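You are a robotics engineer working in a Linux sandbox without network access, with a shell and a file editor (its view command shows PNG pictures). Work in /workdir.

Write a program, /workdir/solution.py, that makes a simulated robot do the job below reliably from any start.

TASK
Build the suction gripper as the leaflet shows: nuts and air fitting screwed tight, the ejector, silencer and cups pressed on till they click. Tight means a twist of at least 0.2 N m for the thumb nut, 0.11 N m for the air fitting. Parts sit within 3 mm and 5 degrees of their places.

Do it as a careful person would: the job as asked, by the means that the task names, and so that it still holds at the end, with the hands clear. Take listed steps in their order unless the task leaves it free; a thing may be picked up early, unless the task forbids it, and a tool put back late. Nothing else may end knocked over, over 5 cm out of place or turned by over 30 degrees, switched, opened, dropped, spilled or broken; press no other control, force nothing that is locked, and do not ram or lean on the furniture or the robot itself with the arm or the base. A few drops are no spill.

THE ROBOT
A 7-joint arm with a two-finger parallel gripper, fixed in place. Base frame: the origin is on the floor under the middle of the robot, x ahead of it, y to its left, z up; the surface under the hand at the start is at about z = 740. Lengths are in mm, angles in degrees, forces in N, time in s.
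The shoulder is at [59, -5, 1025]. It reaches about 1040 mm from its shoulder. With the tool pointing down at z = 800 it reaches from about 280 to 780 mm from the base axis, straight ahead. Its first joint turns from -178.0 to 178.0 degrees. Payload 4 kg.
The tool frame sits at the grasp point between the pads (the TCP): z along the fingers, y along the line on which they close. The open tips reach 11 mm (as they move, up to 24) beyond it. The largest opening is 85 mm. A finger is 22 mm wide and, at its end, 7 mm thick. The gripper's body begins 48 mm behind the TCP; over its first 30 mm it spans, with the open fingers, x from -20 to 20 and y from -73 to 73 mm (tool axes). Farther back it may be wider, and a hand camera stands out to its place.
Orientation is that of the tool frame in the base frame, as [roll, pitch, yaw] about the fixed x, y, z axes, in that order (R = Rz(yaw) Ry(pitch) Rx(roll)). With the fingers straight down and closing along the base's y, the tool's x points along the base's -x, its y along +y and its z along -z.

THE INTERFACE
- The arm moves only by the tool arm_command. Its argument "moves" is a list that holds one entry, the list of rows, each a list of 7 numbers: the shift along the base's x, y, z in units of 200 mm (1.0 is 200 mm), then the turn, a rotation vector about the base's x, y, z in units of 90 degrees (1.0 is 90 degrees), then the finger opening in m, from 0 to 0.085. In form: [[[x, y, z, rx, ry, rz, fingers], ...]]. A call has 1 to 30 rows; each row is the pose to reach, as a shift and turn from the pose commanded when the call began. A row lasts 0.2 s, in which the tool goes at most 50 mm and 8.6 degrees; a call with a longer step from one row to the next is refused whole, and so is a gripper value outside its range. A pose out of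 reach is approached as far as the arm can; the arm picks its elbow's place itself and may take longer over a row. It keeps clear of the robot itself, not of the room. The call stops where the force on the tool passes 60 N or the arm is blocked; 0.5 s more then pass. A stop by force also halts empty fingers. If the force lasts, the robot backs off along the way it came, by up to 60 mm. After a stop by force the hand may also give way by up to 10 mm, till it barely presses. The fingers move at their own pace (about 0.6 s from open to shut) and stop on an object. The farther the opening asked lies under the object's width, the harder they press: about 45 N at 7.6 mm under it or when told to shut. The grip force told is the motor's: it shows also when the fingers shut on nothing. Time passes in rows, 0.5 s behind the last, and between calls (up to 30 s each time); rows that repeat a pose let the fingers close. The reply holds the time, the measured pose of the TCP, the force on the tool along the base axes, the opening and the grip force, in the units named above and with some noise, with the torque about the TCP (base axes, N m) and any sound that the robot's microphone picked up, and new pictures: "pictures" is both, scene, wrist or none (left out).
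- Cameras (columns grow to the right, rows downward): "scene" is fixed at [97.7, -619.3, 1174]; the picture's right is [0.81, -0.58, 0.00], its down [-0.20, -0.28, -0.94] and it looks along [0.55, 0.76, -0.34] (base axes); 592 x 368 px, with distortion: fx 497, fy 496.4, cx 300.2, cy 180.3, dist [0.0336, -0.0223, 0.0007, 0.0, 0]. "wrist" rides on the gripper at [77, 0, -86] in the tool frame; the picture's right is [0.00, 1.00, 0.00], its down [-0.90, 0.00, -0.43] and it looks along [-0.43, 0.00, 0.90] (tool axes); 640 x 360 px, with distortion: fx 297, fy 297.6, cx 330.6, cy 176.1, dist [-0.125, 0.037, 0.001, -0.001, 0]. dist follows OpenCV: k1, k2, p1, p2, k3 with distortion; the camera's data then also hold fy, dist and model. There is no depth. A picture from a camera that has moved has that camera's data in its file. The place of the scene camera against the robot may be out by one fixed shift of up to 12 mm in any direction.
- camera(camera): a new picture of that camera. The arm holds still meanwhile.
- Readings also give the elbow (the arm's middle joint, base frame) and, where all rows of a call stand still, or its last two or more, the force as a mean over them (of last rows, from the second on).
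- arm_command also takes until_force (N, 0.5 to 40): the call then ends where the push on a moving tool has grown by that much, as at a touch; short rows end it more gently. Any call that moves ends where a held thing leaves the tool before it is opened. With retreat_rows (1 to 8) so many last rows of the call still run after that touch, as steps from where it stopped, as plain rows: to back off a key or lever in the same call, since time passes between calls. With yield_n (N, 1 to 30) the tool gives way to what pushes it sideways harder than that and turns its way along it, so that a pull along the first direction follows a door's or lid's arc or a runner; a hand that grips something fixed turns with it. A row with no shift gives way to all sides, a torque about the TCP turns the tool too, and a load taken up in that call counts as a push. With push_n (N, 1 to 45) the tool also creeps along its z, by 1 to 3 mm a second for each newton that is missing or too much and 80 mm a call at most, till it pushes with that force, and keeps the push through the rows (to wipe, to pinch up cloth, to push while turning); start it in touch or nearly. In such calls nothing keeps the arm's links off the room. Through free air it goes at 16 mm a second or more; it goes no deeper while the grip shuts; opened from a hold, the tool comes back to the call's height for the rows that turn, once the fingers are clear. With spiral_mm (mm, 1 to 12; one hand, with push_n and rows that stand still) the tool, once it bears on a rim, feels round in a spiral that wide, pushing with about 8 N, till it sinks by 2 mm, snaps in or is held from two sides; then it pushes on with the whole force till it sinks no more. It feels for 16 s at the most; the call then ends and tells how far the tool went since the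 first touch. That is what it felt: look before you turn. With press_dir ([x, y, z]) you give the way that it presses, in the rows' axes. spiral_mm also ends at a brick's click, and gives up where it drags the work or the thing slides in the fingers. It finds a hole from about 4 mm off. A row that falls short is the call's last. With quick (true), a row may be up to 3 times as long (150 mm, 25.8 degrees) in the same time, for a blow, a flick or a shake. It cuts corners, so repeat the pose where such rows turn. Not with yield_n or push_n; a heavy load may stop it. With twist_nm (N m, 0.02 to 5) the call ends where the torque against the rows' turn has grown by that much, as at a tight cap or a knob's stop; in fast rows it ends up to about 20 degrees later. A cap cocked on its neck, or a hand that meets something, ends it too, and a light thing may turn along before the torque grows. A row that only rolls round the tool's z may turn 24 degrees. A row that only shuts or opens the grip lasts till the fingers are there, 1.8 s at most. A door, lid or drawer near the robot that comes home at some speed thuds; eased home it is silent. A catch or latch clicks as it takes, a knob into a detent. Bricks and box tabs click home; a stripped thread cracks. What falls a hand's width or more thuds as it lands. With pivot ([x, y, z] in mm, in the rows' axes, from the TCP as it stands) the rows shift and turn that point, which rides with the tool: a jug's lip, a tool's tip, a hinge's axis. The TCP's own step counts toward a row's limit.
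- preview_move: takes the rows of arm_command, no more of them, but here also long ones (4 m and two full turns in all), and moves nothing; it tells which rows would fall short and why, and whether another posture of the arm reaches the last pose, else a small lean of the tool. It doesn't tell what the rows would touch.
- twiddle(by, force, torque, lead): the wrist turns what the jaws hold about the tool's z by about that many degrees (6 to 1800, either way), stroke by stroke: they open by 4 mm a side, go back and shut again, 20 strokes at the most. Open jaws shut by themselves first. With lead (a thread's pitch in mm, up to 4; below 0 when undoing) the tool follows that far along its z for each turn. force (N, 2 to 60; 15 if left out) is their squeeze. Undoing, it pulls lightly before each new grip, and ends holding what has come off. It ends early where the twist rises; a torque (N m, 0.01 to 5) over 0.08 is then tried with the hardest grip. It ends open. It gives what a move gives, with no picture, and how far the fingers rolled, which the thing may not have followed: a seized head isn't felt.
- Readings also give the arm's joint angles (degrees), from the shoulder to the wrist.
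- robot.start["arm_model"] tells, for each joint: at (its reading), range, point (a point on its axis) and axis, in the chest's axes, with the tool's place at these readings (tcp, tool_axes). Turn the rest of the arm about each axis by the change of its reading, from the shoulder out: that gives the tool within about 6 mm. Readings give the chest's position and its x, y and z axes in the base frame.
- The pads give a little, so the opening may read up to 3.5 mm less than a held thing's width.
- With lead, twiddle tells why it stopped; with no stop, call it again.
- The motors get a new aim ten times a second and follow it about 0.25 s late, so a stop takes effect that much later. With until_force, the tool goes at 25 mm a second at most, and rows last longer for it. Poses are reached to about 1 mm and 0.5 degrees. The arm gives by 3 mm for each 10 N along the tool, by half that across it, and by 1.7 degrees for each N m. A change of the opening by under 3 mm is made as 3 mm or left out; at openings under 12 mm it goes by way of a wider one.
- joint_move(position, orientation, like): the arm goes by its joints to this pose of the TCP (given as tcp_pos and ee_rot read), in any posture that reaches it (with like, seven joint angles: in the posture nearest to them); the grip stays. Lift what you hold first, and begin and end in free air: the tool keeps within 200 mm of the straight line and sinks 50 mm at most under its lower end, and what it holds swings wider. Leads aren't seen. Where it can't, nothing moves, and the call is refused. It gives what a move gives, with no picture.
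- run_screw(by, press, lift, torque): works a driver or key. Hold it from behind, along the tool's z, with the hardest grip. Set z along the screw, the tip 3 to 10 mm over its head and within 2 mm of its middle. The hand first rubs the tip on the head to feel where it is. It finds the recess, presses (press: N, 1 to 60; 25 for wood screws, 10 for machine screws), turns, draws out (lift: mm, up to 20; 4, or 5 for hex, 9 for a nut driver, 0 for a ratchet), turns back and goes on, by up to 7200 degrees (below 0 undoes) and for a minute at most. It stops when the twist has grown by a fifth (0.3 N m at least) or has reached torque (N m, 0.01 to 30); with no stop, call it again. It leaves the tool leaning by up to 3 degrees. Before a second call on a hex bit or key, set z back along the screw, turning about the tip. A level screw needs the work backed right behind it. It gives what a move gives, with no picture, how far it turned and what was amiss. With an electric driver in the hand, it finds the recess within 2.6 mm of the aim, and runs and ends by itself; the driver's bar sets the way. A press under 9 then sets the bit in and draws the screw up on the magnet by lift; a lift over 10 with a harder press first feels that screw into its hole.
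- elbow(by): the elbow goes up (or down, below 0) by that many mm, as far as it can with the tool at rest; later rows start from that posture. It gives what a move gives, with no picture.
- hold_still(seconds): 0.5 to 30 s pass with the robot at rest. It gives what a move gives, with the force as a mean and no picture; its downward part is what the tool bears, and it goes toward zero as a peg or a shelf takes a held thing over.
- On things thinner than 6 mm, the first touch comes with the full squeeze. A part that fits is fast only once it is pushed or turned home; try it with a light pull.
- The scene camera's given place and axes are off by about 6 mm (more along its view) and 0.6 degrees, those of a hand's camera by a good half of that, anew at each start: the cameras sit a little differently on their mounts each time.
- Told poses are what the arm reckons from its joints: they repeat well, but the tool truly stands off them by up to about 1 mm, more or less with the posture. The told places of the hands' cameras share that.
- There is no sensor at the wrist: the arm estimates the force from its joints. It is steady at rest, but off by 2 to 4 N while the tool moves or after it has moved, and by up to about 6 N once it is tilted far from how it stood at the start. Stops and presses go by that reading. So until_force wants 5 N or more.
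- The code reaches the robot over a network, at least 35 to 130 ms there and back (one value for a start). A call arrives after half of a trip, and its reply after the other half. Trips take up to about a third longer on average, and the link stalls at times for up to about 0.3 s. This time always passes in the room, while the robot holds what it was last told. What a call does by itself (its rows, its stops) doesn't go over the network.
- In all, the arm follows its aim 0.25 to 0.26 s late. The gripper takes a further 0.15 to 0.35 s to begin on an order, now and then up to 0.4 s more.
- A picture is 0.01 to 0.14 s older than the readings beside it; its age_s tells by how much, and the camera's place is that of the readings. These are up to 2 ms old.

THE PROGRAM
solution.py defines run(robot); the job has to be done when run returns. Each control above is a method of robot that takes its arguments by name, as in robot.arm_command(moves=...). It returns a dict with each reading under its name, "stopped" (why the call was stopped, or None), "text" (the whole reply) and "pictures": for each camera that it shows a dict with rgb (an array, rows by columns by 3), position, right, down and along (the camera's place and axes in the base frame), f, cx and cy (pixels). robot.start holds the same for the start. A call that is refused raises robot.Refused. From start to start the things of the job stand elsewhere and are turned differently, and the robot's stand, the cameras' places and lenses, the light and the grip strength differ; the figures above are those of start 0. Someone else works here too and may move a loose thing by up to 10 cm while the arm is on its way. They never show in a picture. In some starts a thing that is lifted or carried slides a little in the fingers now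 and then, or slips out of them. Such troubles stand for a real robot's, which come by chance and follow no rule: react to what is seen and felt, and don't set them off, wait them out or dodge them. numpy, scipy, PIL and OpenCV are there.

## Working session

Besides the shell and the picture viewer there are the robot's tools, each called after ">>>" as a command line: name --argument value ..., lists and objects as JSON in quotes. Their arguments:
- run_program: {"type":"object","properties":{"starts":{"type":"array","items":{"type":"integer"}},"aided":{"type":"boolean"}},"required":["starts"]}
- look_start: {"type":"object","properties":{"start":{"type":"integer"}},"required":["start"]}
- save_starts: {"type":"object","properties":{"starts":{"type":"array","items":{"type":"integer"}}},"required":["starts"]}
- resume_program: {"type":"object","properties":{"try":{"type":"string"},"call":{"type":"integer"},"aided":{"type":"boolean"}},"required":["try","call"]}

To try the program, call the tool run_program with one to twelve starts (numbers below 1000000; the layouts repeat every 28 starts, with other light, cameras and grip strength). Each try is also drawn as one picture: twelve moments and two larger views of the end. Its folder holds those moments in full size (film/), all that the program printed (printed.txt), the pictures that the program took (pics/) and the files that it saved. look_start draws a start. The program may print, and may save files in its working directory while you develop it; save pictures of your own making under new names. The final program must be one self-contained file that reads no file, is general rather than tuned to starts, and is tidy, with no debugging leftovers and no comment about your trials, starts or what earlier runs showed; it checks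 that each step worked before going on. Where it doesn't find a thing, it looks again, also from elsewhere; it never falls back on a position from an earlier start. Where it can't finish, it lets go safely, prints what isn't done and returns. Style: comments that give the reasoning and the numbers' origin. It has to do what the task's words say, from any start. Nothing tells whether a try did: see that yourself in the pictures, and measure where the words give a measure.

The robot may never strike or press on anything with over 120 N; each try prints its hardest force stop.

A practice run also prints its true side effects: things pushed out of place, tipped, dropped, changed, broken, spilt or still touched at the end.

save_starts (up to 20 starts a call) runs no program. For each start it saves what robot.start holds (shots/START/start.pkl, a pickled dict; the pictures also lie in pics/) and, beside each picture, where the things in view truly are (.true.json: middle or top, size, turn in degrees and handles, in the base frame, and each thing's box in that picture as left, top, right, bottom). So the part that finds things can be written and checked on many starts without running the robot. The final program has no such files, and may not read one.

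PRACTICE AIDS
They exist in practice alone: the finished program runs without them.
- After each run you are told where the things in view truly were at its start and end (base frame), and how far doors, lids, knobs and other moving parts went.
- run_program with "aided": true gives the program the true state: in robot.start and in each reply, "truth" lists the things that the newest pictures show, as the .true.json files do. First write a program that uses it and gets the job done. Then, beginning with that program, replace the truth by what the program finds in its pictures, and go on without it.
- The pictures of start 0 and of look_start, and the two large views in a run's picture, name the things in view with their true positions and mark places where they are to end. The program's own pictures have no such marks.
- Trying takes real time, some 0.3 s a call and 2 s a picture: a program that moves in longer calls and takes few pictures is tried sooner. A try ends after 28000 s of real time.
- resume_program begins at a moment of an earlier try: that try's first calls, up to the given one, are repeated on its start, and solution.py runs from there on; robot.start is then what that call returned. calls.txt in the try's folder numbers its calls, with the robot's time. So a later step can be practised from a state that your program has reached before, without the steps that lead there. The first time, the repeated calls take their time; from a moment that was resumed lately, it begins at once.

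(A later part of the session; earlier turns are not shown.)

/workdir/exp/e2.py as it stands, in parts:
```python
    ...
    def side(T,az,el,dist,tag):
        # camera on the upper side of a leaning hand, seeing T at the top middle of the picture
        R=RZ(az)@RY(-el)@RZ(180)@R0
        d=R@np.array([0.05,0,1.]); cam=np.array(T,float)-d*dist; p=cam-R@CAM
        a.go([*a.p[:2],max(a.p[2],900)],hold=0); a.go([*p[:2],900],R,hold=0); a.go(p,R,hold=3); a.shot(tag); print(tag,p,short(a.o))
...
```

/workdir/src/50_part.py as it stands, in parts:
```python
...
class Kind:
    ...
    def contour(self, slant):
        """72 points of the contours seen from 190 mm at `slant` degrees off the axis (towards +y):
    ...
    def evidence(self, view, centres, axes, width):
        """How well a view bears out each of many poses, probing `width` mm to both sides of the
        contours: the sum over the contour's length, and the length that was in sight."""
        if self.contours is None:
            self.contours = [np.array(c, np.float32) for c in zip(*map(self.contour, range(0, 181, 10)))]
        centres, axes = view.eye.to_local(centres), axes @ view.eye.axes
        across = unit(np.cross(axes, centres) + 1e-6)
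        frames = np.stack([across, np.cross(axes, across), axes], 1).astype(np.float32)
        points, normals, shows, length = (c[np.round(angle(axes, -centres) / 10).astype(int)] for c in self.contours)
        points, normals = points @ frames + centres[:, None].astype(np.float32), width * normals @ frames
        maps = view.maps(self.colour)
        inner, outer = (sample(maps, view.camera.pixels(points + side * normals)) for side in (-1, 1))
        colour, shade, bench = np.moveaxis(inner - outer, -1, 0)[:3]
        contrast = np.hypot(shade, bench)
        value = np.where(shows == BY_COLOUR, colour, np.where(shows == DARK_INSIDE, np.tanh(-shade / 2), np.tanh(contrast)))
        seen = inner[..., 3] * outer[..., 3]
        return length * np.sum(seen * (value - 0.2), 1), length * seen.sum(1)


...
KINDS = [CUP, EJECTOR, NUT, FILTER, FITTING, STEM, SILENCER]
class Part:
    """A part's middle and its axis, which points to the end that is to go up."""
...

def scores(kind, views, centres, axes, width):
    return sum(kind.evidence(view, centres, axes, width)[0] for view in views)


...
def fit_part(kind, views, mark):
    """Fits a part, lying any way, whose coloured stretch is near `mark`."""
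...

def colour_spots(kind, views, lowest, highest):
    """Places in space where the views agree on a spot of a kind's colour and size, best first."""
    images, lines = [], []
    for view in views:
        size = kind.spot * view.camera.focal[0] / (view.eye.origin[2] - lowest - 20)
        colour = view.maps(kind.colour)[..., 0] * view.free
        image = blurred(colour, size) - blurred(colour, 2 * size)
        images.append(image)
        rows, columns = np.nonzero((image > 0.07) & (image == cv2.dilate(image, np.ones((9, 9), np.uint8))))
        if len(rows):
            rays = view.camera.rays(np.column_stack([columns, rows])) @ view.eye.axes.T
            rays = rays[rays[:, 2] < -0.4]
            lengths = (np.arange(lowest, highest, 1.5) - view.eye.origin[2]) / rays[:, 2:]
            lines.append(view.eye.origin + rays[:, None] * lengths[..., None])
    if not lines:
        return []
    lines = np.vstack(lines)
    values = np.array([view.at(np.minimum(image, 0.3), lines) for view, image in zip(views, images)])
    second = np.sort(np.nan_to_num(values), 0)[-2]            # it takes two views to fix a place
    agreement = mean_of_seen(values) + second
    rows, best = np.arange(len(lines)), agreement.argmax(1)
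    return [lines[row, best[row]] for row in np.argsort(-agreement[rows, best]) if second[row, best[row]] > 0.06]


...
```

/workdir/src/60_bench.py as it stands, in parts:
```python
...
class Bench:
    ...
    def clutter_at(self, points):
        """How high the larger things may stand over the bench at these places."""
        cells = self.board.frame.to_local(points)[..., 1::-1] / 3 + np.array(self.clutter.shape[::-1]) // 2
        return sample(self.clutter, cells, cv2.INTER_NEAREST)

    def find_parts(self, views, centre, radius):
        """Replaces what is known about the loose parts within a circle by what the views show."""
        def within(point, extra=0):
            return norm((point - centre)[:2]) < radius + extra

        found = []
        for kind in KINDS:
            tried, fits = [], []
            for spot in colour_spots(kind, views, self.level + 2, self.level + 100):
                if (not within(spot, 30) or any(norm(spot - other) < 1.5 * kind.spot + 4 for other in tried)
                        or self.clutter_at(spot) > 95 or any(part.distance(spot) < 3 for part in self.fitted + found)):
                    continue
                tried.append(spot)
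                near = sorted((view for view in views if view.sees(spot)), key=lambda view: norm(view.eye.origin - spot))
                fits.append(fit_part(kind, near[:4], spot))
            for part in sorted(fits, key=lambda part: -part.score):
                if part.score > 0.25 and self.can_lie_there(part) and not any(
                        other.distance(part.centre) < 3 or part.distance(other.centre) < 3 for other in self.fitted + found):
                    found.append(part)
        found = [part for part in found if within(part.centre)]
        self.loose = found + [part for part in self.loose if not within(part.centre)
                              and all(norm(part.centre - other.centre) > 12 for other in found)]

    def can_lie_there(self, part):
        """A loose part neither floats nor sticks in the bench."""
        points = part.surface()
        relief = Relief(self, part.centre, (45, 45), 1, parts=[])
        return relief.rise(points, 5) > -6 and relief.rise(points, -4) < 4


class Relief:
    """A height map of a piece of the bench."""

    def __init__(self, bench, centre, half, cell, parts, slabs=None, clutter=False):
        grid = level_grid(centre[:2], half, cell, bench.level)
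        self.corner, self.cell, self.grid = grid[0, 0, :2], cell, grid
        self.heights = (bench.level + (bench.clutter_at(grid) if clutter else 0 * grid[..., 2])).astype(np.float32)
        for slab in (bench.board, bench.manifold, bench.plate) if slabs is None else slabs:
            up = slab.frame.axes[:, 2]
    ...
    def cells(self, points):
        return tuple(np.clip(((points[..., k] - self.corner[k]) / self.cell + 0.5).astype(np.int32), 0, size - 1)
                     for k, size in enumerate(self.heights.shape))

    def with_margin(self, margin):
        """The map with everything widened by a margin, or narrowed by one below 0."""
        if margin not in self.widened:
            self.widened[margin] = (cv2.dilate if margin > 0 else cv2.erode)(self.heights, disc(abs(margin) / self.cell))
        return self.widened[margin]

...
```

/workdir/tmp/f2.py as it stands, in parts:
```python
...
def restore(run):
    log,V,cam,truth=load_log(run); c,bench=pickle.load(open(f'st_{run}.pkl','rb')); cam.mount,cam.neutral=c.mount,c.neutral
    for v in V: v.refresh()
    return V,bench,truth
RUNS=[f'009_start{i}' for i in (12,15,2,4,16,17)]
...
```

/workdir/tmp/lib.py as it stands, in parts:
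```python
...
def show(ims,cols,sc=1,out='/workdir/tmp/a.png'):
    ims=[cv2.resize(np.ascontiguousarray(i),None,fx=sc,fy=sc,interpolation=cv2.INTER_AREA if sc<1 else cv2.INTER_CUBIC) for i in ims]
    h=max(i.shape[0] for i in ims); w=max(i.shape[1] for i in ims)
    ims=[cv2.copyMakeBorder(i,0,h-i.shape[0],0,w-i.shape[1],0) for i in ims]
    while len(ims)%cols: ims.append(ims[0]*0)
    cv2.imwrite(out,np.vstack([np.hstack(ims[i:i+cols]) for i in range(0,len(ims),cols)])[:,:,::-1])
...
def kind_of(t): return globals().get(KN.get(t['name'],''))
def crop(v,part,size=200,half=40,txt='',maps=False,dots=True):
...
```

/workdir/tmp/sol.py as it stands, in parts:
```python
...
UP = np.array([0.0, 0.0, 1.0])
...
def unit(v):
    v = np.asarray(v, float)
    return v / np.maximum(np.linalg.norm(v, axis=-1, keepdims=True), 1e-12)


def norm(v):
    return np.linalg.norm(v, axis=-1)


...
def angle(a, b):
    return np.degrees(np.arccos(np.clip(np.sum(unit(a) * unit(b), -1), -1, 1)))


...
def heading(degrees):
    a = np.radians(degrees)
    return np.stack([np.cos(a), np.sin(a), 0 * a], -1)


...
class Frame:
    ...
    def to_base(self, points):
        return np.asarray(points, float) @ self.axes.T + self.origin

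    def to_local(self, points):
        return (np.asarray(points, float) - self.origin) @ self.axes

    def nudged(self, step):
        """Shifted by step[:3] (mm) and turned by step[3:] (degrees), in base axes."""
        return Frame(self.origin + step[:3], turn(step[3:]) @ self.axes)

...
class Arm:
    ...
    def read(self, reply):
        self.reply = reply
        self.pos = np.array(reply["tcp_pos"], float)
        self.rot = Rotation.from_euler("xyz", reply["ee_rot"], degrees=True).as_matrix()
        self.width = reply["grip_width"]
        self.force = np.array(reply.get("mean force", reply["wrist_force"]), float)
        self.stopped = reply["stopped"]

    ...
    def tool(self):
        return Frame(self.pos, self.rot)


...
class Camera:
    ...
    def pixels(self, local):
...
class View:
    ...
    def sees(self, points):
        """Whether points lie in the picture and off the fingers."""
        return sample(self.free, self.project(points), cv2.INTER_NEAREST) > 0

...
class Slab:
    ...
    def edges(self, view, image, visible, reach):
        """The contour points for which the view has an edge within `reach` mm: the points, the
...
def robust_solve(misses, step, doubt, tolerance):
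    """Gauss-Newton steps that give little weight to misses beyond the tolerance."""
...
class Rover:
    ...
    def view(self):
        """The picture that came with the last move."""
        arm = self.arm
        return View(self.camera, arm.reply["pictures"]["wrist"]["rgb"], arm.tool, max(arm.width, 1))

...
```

View /workdir/tmp/a.png

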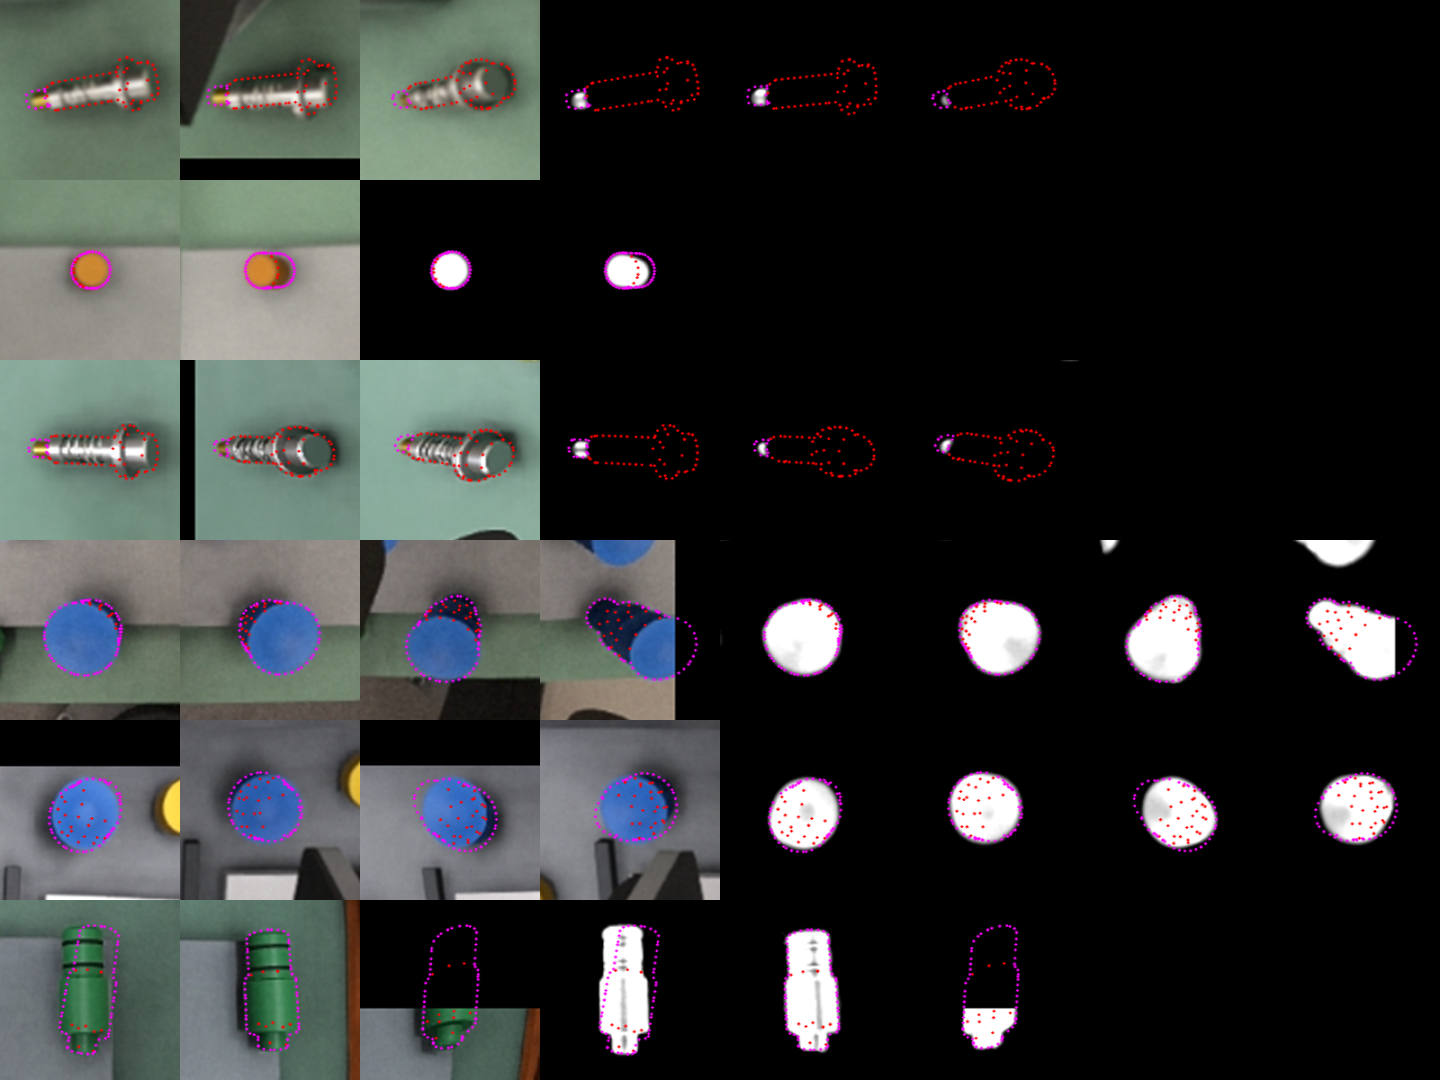

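```bash
cd /workdir && python3 - <<'EOF'
s=open('/workdir/src/50_part.py').read()
i=s.index('def scores('); j=s.index('def colour_spots')
s=s[:i]+'''class Fitter:
    """Fits one kind of part to some views. With a `ground` (a Relief), the part has to rest on it."""

    # Stages of the search: (probe width, scatter) in mm.
    COARSE = [(4, 3), (3.5, 2.5), (3, 2), (2.5, 1.5), (2, 1.5), (2, 1), (1.5, 1), (1.5, 0.8), (1, 0.7)]
    FINE = [(1.2, 0.8), (1, 0.6), (1, 0.5), (0.8, 0.4), (0.8, 0.4), (0.8, 0.3), (0.8, 0.25), (0.8, 0.2)]

    def __init__(self, kind, views, ground=None):
        self.kind, self.views, self.ground = kind, views, ground

    def rims(self, centres, axes):
        """Points on the part's rims, among them the lowest of each."""
        level = unit(np.cross(axes, UP) + 1e-6)
        ring = heading(np.arange(0, 360, 45)) @ np.stack([level, np.cross(axes, level), axes], 1)
        middles = centres[:, None] + (self.kind.heights - self.kind.length / 2)[:, None] * axes[:, None]
        return (middles[:, :, None] + self.kind.radii[:, None, None] * ring[:, None]).reshape(len(centres), -1, 3)

    def misfit(self, centres, axes):
        """How far poses sink into the ground or float over it. Its steps are known to 2 mm."""
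        if self.ground is None:
            return np.zeros(len(centres))
        rims = self.rims(centres, axes)
        return np.maximum(self.ground.rise(rims, -2), 0) + np.maximum(-self.ground.rise(rims, 3), 0)

    def scores(self, centres, axes, width):
        total, length = np.sum([self.kind.evidence(view, centres, axes, width) for view in self.views], 0)
        return total - 0.03 * length * np.minimum(self.misfit(centres, axes), 10)

    def climb(self, centres, axes, stages, shifts=np.eye(3), swings=np.eye(3)):
        """Improves several poses side by side. At each stage it scatters trial poses round each one,
        along the given directions of shift and swing, and moves it to the mean of the best."""
        chance = np.random.default_rng(0)
        lever = np.hypot(self.kind.length / 2.5, self.kind.radius / 2)
        for width, scatter in stages:
            steps = chance.normal(0, scatter, (2, 20, 3))
            steps = np.hstack([steps, -steps])
            trial_centres = centres[:, None] + steps[0] @ shifts
            trial_axes = unit(axes[:, None] + steps[1] @ swings / lever)
            value = self.scores(trial_centres.reshape(-1, 3), trial_axes.reshape(-1, 3), width)
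            best = np.argsort(-value.reshape(len(centres), -1))[:, :6, None]
            centres = np.take_along_axis(trial_centres, best, 1).mean(1)
            axes = unit(np.take_along_axis(trial_axes, best, 1).mean(1))
        return centres, axes

    def best(self, centres, axes):
        """The best of some poses as a Part. Its score is the evidence per length of contour."""
        value = self.scores(centres, axes, 1.0)
        centre, axis = centres[value.argmax()], axes[value.argmax()]
        length = sum(self.kind.evidence(view, centre[None], axis[None], 1.0)[1][0] for view in self.views)
        return Part(self.kind, centre, -axis if self.kind.either_end and axis[2] < 0 else axis, value.max() / (length + 20))

    def from_spot(self, spot):
        """Fits a part, lying any way, whose coloured stretch was seen near `spot`."""
        kind, index = self.kind, np.arange(400)
        rise = 1 - index / 399 * (1 if kind.either_end else 2)
        axes = heading(137.508 * index) * np.sqrt(1 - rise ** 2)[:, None] + rise[:, None] * UP   # an even spiral
        centres = spot - (kind.mark - kind.length / 2) * axes
        sight = sum(unit(view.eye.origin - spot) for view in self.views)
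        for _ in range(2):     # a spot is least sure along the line of sight
            centres = centres + self.ground.rise(self.rims(centres, axes), 0)[:, None] * sight / sight[2]
        value = self.scores(centres, axes, 3.0)
        seeds = []
        for _ in range(7):
            seeds.append(value.argmax())
            value[angle(axes, axes[seeds[-1]]) < 25] = -np.inf
        part = self.best(*self.climb(centres[seeds], axes[seeds], self.COARSE))
        # Ends that look alike are told apart only in the fine fit, so it tries both ways round.
        part = self.best(*self.climb(np.array([part.centre] * 2), np.array([part.axis, -part.axis]), self.FINE))
        if angle(part.axis, UP) < 25:
            standing = self.standing(part.centre)
            if standing.score > 0.9 * part.score and norm(standing.centre - part.centre) < 4:
                return standing
        return part

    def standing(self, place):
        """Fits a part that stands on its lower end near a place."""
        foot = self.ground.with_margin(2)[self.ground.cells(place)]
        centre = np.array([[*place[:2], foot + self.kind.length / 2]])
        return self.best(*self.climb(centre, UP[None], self.FINE + self.FINE[-2:], np.diag([1, 1, 0]), np.zeros((3, 3))))


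'''+s[j:]
s=s.replace("np.tanh(contrast)))","np.tanh(contrast) - 0.3 * inner[..., 2]))")
open('/workdir/src/50_part.py','w').write(s)
s=open('/workdir/src/60_bench.py').read()
s=s.replace("fits.append(fit_part(kind, near[:4], spot))","fits.append(Fitter(kind, near[:4], self.ground(spot)).from_spot(spot))")
s=s.replace("if part.score > 0.25 and self.can_lie_there(part) and not any(","if part.score > 0.2 and self.clutter_at(part.centre) < 85 and not any(")
i=s.index('    def can_lie_there'); j=s.index('class Relief')
s=s[:i]+'''    def ground(self, place):
        """What a loose part may rest on near a place."""
        return Relief(self, place, (80, 80), 1, parts=[])


'''+s[j:]
s=s.replace("any(norm(spot - other) < 1.5 * kind.spot + 4 for other in tried)","any(norm(spot - other) < kind.spot + 4 for other in tried)")
open('/workdir/src/60_bench.py','w').write(s)
EOF
cat > tmp/f4.py <<'EOF'
from f2 import *
ims=[]; stats={}
for run in RUNS:
    V,bench,truth=restore(run); S=[v for v in V if v.tag=='survey']
    t=time.time(); bench.find_parts(S,bench.board.frame.origin,600); print(run,len(bench.loose),round(time.time()-t,1),[ (k.name[:3],sum(p.kind is k for p in bench.loose),round(min([p.score for p in bench.loose if p.kind is k]+[9]),2)) for k in KINDS])
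    tags=[]; [tags.append(v.tag) for v in V if v.tag[0]=='close' and v.tag not in tags]; E=[]
    for tag in tags:
        vs=[v for v in V if v.tag==tag]; c=np.array(tag[2]); bench.loose=[]; t=time.time(); bench.find_parts(vs,c,30); dt=time.time()-t
        T=[t for v in vs for t in v.truth if kind_of(t) and kind_of(t).name==tag[1] and norm(t['centre']-c)<15]
        P=[p for p in bench.loose if p.kind.name==tag[1]]
        if not P or not T:
            if T or not P or tag[1]!='cup': print('  ',tag[1],c,'found',[round(p.score,2) for p in P],'truth',len(T))
            continue
        p,t=P[0],T[-1]; tilt=angle(p.axis,UP); e=p.centre-t['centre']; dt=min(abs(tilt-t['tilt']),abs(180-tilt-t['tilt']) if p.kind.either_end else 999)
        stats.setdefault((tag[1],t['tilt']<1),[]).append([*e,dt,p.score])
        if norm(e)>2 or dt>6 or (tilt<.1)!=(t['tilt']<1): print('  BAD',tag[1],e,round(tilt),t['tilt'],round(p.score,2)); ims+=[crop(v,p,txt=f'{run[9:]} {tilt:.0f}/{t["tilt"]}') for v in vs]
for k,v in sorted(stats.items()): v=np.array(v); print(k,len(v),'mean',v.mean(0),'max',np.abs(v).max(0)[:4],'min score',v[:,4].min().round(2))
if ims: show(ims,9,0.85)
EOF
cd tmp; time python3 f4.py
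```

```text
009_start12 16 22.6 [('cup', 4, 0.37), ('eje', 1, 0.37), ('thu', 2, 0.22), ('fil', 4, 0.29), ('air', 1, 0.28), ('ste', 3, 0.36), ('sil', 1, 0.3)]
   thumb nut [568.18 363.84 755.19] found [] truth 1
  BAD stem [-0.91 -0.53 -0.88] 1 0 0.47
  BAD stem [-0.86 -0.76 -0.84] 1 0 0.51
  BAD filter [-0.51 -0.7  -0.52] 84 90 0.48
  BAD filter [-0.89 -1.33 -0.22] 5 0 0.53
  BAD filter [-0.91 -1.78 -0.77] 89 90 0.5
  BAD thumb nut [-1.34 -0.51  0.28] 7 0 0.49
  BAD cup [-1.29  0.9  -0.1 ] 4 0 0.58
  BAD stem [-0.8   0.23 -0.69] 1 0 0.55
   stem [767.55 129.95 768.78] found [] truth 0
009_start15 17 19.0 [('cup', 4, 0.36), ('eje', 1, 0.45), ('thu', 2, 0.39), ('fil', 4, 0.33), ('air', 1, 0.39), ('ste', 4, 0.48), ('sil', 1, 0.33)]
  BAD stem [-0.69  0.49  0.13] 0 0 0.61
  BAD thumb nut [-0.91  0.79  1.14] 5 0 0.5
  BAD thumb nut [-1.16  0.1   1.26] 7 0 0.48
  BAD stem [-0.78  0.32 -0.14] 0 0 0.57
  BAD stem [-0.77  0.26 -0.09] 0 0 0.57
  BAD stem [-0.59  0.46  1.96] 1 0 0.57
  BAD filter [-0.67  0.41 -0.45] 5 0 0.43
  BAD filter [-0.56 -0.07 -0.19] 7 0 0.44
  BAD filter [-1.1   0.61 -0.04] 9 0 0.46
   cup [554.54 -47.45 765.86] found [] truth 0
009_start2 18 19.8 [('cup', 4, 0.44), ('eje', 1, 0.51), ('thu', 2, 0.38), ('fil', 4, 0.36), ('air', 1, 0.35), ('ste', 4, 0.24), ('sil', 2, 0.22)]
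  BAD stem [ 0.54 -0.36  1.59] 1 0 0.53
  BAD thumb nut [ 0.85 -0.58  3.97] 11 0 0.63
  BAD stem [ 0.97 -0.75  1.17] 1 0 0.55
  BAD stem [ 0.94 -0.63  1.4 ] 0 0 0.5
  BAD filter [ 1.29 -2.03  1.96] 6 0 0.51
  BAD thumb nut [ 0.19 -1.78  2.87] 7 0 0.51
  BAD filter [ 0.07 -1.24  1.66] 5 0 0.57
  BAD filter [ 0.72 -1.71  0.98] 44 45 0.55
   stem [832.34  31.88 766.87] found [] truth 0
  BAD filter [ 0.08 -2.06  1.15] 5 0 0.5
  BAD cup [-0.25 -1.29  2.15] 1 0 0.64
  BAD air fitting [ 0.33 -1.53  1.48] 88 90 0.42
  BAD ejector [-0.24 -1.9   1.32] 87 90 0.56
009_start4 18 19.2 [('cup', 4, 0.45), ('eje', 1, 0.48), ('thu', 2, 0.47), ('fil', 4, 0.33), ('air', 1, 0.39), ('ste', 4, 0.48), ('sil', 2, 0.2)]
  BAD stem [-0.02  0.16 -0.24] 0 0 0.57
  BAD thumb nut [-0.45  0.06  1.19] 7 0 0.49
  BAD thumb nut [-0.49 -0.04  1.08] 7 0 0.5
  BAD filter [ 0.07 -0.13  0.09] 3 0 0.55
  BAD filter [-0.05 -0.21 -0.83] 4 0 0.46
  BAD filter [-0.07 -0.17 -0.53] 4 0 0.49
  BAD filter [ 0.03 -0.43 -0.02] 6 0 0.47
  BAD stem [-0.05  0.03 -0.33] 0 0 0.57
  BAD stem [ 0.16  0.09 -0.07] 1 0 0.56
  BAD silencer [-1.23  1.81  1.06] 82 90 0.38
  BAD cup [-0.21  0.11 -0.2 ] 1 0 0.65
  BAD stem [-0.07  0.37 -0.11] 1 0 0.69
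009_start16 17 17.3 [('cup', 4, 0.42), ('eje', 1, 0.51), ('thu', 2, 0.29), ('fil', 4, 0.42), ('air', 1, 0.41), ('ste', 4, 0.49), ('sil', 1, 0.47)]
  BAD stem [-0.47  0.54  0.12] 1 0 0.54
  BAD filter [-0.54  0.04 -0.21] 4 0 0.47
  BAD stem [-0.5   0.28  0.36] 0 0 0.64
  BAD stem [-0.61  0.31  0.02] 0 0 0.65
  BAD filter [-0.76  0.45 -0.17] 5 0 0.45
  BAD filter [-0.42  0.22 -0.53] 3 0 0.48
  BAD thumb nut [-0.52  0.44  1.35] 7 0 0.53
  BAD filter [-0.62  0.67 -0.2 ] 4 0 0.47
  BAD stem [-0.61  0.53  0.03] 1 0 0.59
  BAD silencer [-0.52  0.67  0.92] 97 90 0.54
009_start17 18 17.3 [('cup', 4, 0.43), ('eje', 1, 0.49), ('thu', 2, 0.46), ('fil', 4, 0.32), ('air', 1, 0.36), ('ste', 5, 0.21), ('sil', 1, 0.28)]
  BAD stem [0.37 0.27 0.26] 1 0 0.55
  BAD filter [ 0.38 -0.12 -0.23] 6 0 0.48
  BAD filter [ 0.36 -0.   -0.21] 4 0 0.51
  BAD stem [ 0.34 -0.06 -0.19] 0 0 0.59
  BAD thumb nut [ 0.   -0.06  1.32] 7 0 0.48
  BAD thumb nut [ 0.39 -0.16  0.94] 5 0 0.54
  BAD stem [0.76 0.01 1.16] 1 0 0.62
  BAD filter [ 0.21 -0.45  0.09] 5 0 0.47
  BAD stem [ 0.57 -0.05  0.06] 0 0 0.58
('air fitting', False) 6 mean [-0.32 -0.13 -0.12  1.61  0.45] max [1.72 1.53 1.48 3.38] min score 0.36
('cup', False) 1 mean [-0.28  1.12  0.39  0.76  0.54] max [0.28 1.12 0.39 0.76] min score 0.54
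('cup', True) 4 mean [-0.49  0.09  0.37  1.43  0.6 ] max [1.29 1.29 2.15 3.53] min score 0.51
('ejector', False) 5 mean [-0.19 -0.48 -0.21  1.79  0.55] max [0.37 1.9  1.5  2.52] min score 0.54
('filter', False) 5 mean [-0.29 -0.9  -0.11  2.37  0.5 ] max [0.91 1.78 0.98 6.43] min score 0.48
('filter', True) 18 mean [-0.18 -0.32  0.06  4.95  0.49] max [1.29 2.06 1.96 8.58] min score 0.43
('silencer', False) 6 mean [-0.51  0.19  0.75  3.77  0.44] max [1.23 1.81 1.22 8.45] min score 0.38
('stem', True) 22 mean [-0.14  0.06  0.21  0.56  0.57] max [0.97 0.76 1.96 1.21] min score 0.47
('thumb nut', False) 1 mean [-0.04  0.46  0.85  2.5   0.42] max [0.04 0.46 0.85 2.5 ] min score 0.42
('thumb nut', True) 10 mean [-0.34 -0.17  1.54  7.08  0.51] max [ 1.34  1.78  3.97 11.39] min score 0.48
real	3m20.523s
user	3m19.153s
sys	0m0.751s
```

View /workdir/tmp/a.png

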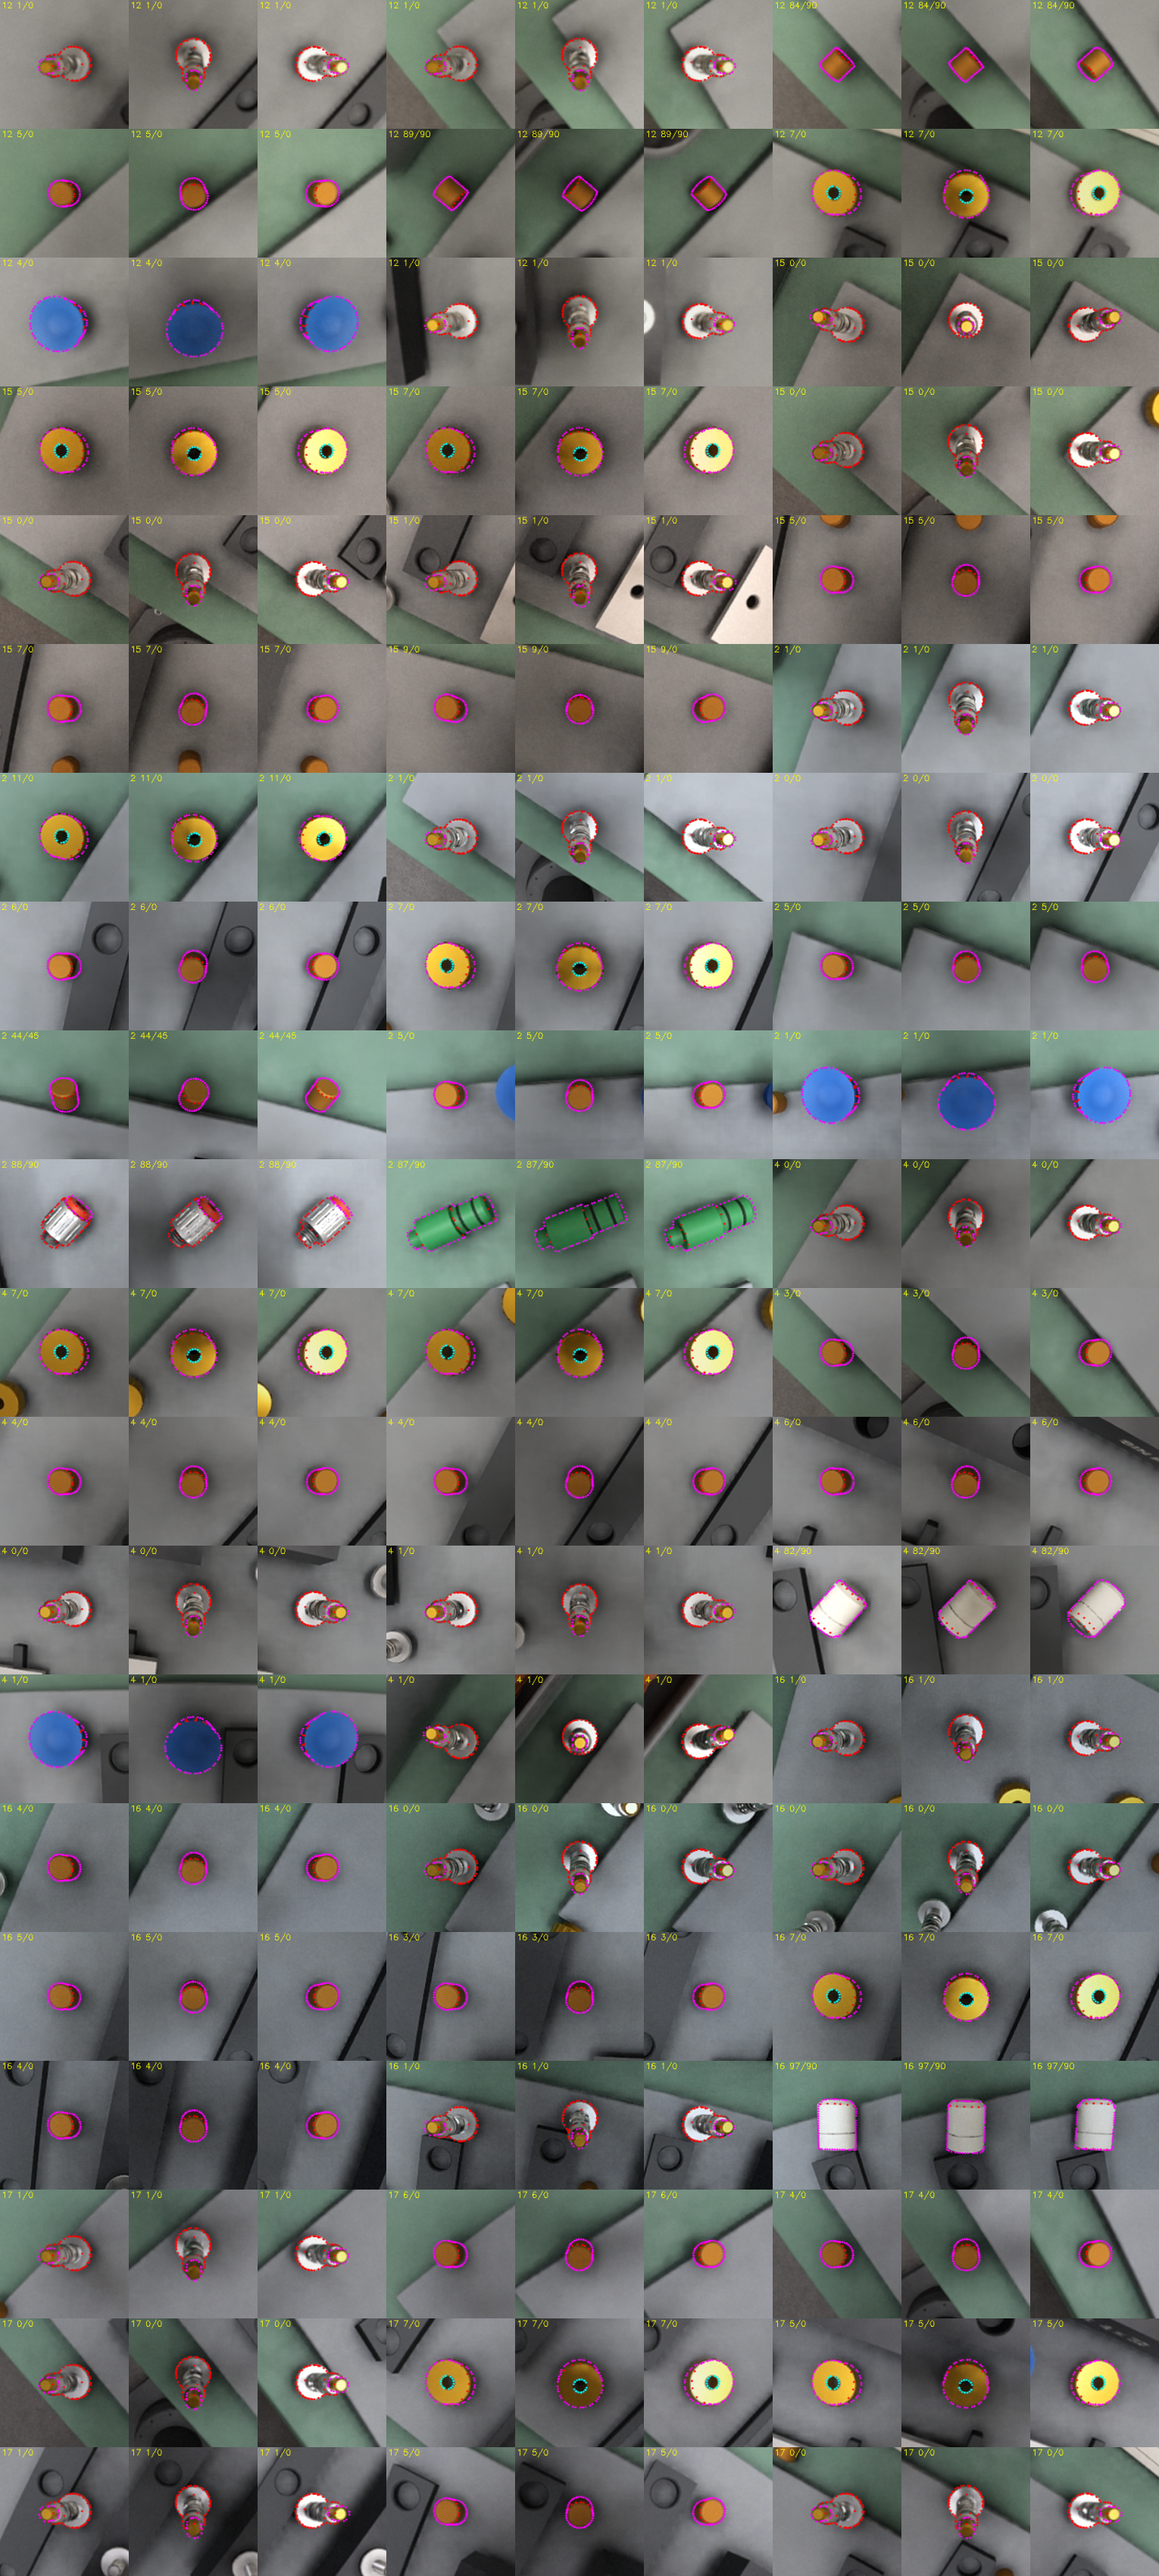

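```bash
cd /workdir && python3 - <<'EOF'
s=open('/workdir/src/50_part.py').read()
s=s.replace("level = unit(np.cross(axes, UP) + 1e-6)","level = unit(np.cross(axes, UP + 1e-6))")
s=s.replace('''        if angle(part.axis, UP) < 25:
            standing = self.standing(part.centre)
            if standing.score > 0.9 * part.score and norm(standing.centre - part.centre) < 4:
                return standing
''','''        # A small tilt cannot last: the lowest thing to lean on tips a nut by 15 degrees.
        tilt = angle(part.axis, UP)
        if tilt < 30:
            standing = self.standing(part.centre)
            if norm(standing.centre - part.centre) < 6 and (tilt < 10 or standing.score > 0.85 * part.score):
                return standing
''')
open('/workdir/src/50_part.py','w').write(s)
EOF
cat > tmp/f5.py <<'EOF'
from f2 import *
for run in RUNS:
    V,bench,truth=restore(run); cam=V[0].camera; M=bench.manifold; W=[v for v in V[1:] if v.sees(M.frame.origin) or v.tag=='cal']
    E=[M.edges(v,v.grey,v.free,1.5) for v in W]; f0,c0,d0,m0,F0=cam.focal.copy(),cam.middle.copy(),list(cam.dist),cam.mount,M.frame
    def res(x):
        cam.focal=f0.astype(float)*(1+x[12]/100); cam.middle=c0+x[13:15]; cam.dist=[d0[0]+x[15]/100]+d0[1:]; F=F0.nudged(x[:6]); m=m0.nudged(x[6:12])
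        return np.concatenate([np.sum((cam.pixels(m.to_local(v.tool.to_local(F.to_base(e[0]))))-e[1])*e[2],-1) for v,e in zip(W,E)])
    for free in (1e-3,3):
        x=np.zeros(16)
        for _ in range(3): x=robust_solve(res,x,np.array([3.]*12+[free]*4),.5)
        r=res(x); print(run,len(W),f0,np.median(abs(r)).round(3),'frame',x[:6],'mount',x[6:12],'lens',x[12:])
    print('   ',F0.origin,F0.axes[:,2]*57.3,[t['centre'] for t in truth if 'manif' in t['name']],bench.plate.frame.origin)
EOF
cd tmp; python3 f5.py
```

```text
009_start12 15 [297.  297.6] 0.374 frame [ 0.02  0.06 -0.82 -0.03 -0.1   0.07] mount [-0.    0.01  0.98  0.02 -0.01 -0.07] lens [-0.  0. -0.  0.]
009_start12 15 [297.  297.6] 0.378 frame [-0.01  0.06 -0.81 -0.02 -0.15  0.06] mount [-0.04  0.06  1.11  0.02  0.09 -0.06] lens [-0.12  0.06 -0.62  0.11]
    [553.35 129.81 787.2 ] [ 0.54  0.15 57.3 ] [[554.0, 130.0, 778.0]] [392.28 129.66 764.31]
009_start15 18 [297.  297.6] 0.323 frame [ 0.01  0.    0.11 -0.04 -0.05  0.01] mount [-0.03  0.14 -0.03  0.04  0.   -0.02] lens [-0. -0. -0. -0.]
009_start15 18 [297.  297.6] 0.304 frame [ 0.01  0.03  0.05 -0.04 -0.03  0.05] mount [-0.06 -0.35  0.09  0.11  0.03  0.01] lens [-0.   -1.14 -0.17 -0.05]
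    [718.07  98.8  788.06] [ 0.03 -0.13 57.3 ] [[719.0, 99.0, 778.0]] [542.58 130.53 764.15]
009_start2 17 [297.  297.6] 0.39 frame [-0.03 -0.09  0.53 -0.08  0.08  0.06] mount [-0.05 -0.42 -0.38 -0.07  0.   -0.06] lens [-0. -0. -0. -0.]
009_start2 17 [297.  297.6] 0.323 frame [-0.06 -0.09  0.67  0.   -0.13  0.07] mount [-0.17 -0.82 -0.01  0.26  0.24  0.05] lens [-0.12 -2.47 -1.39 -0.12]
    [582.84   0.53 789.39] [ 0.29 -0.17 57.3 ] [[582.0, 1.0, 778.0]] [438.08 -17.94 765.  ]
009_start4 17 [297.  297.6] 0.309 frame [ 0.   -0.01 -0.03  0.03 -0.06  0.04] mount [ 0.09  0.04  0.13  0.02 -0.02 -0.04] lens [-0. -0. -0. -0.]
009_start4 17 [297.  297.6] 0.276 frame [-0.04  0.    0.07  0.04 -0.12  0.05] mount [ 0.1  -0.31  0.22  0.14  0.03  0.01] lens [-0.07 -1.24 -0.4   0.03]
    [654.39 180.18 787.79] [ 0.32  0.   57.3 ] [[654.0, 180.0, 778.0]] [472.17 194.09 763.9 ]
009_start16 14 [297.  297.6] 0.275 frame [ 0.03 -0.03 -0.54  0.04  0.07  0.03] mount [ 0.19 -0.17  0.64 -0.02 -0.05 -0.05] lens [-0. -0. -0. -0.]
009_start16 14 [297.  297.6] 0.268 frame [ 0.04  0.   -0.73 -0.    0.09  0.04] mount [ 0.28 -0.43  1.34  0.03  0.03 -0.03] lens [-0.24 -0.71 -0.92  0.05]
    [743.17  20.2  787.92] [ 0.19  0.01 57.3 ] [[743.0, 20.0, 778.0]] [525.93  29.59 764.02]
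009_start17 13 [297.  297.6] 0.312 frame [-0.04 -0.04  0.16 -0.03 -0.21 -0.05] mount [ 0.26 -0.12  0.2  -0.05 -0.08  0.03] lens [-0.  0. -0. -0.]
009_start17 13 [297.  297.6] 0.29 frame [-0.05 -0.03  0.2  -0.06 -0.2  -0.06] mount [ 0.11 -0.25  1.   -0.03  0.17  0.05] lens [-0.35 -0.28 -1.61 -0.04]
    [554.71 180.16 787.78] [ 0.38 -0.06 57.3 ] [[554.0, 180.0, 778.0]] [375.27 126.32 763.67]
```

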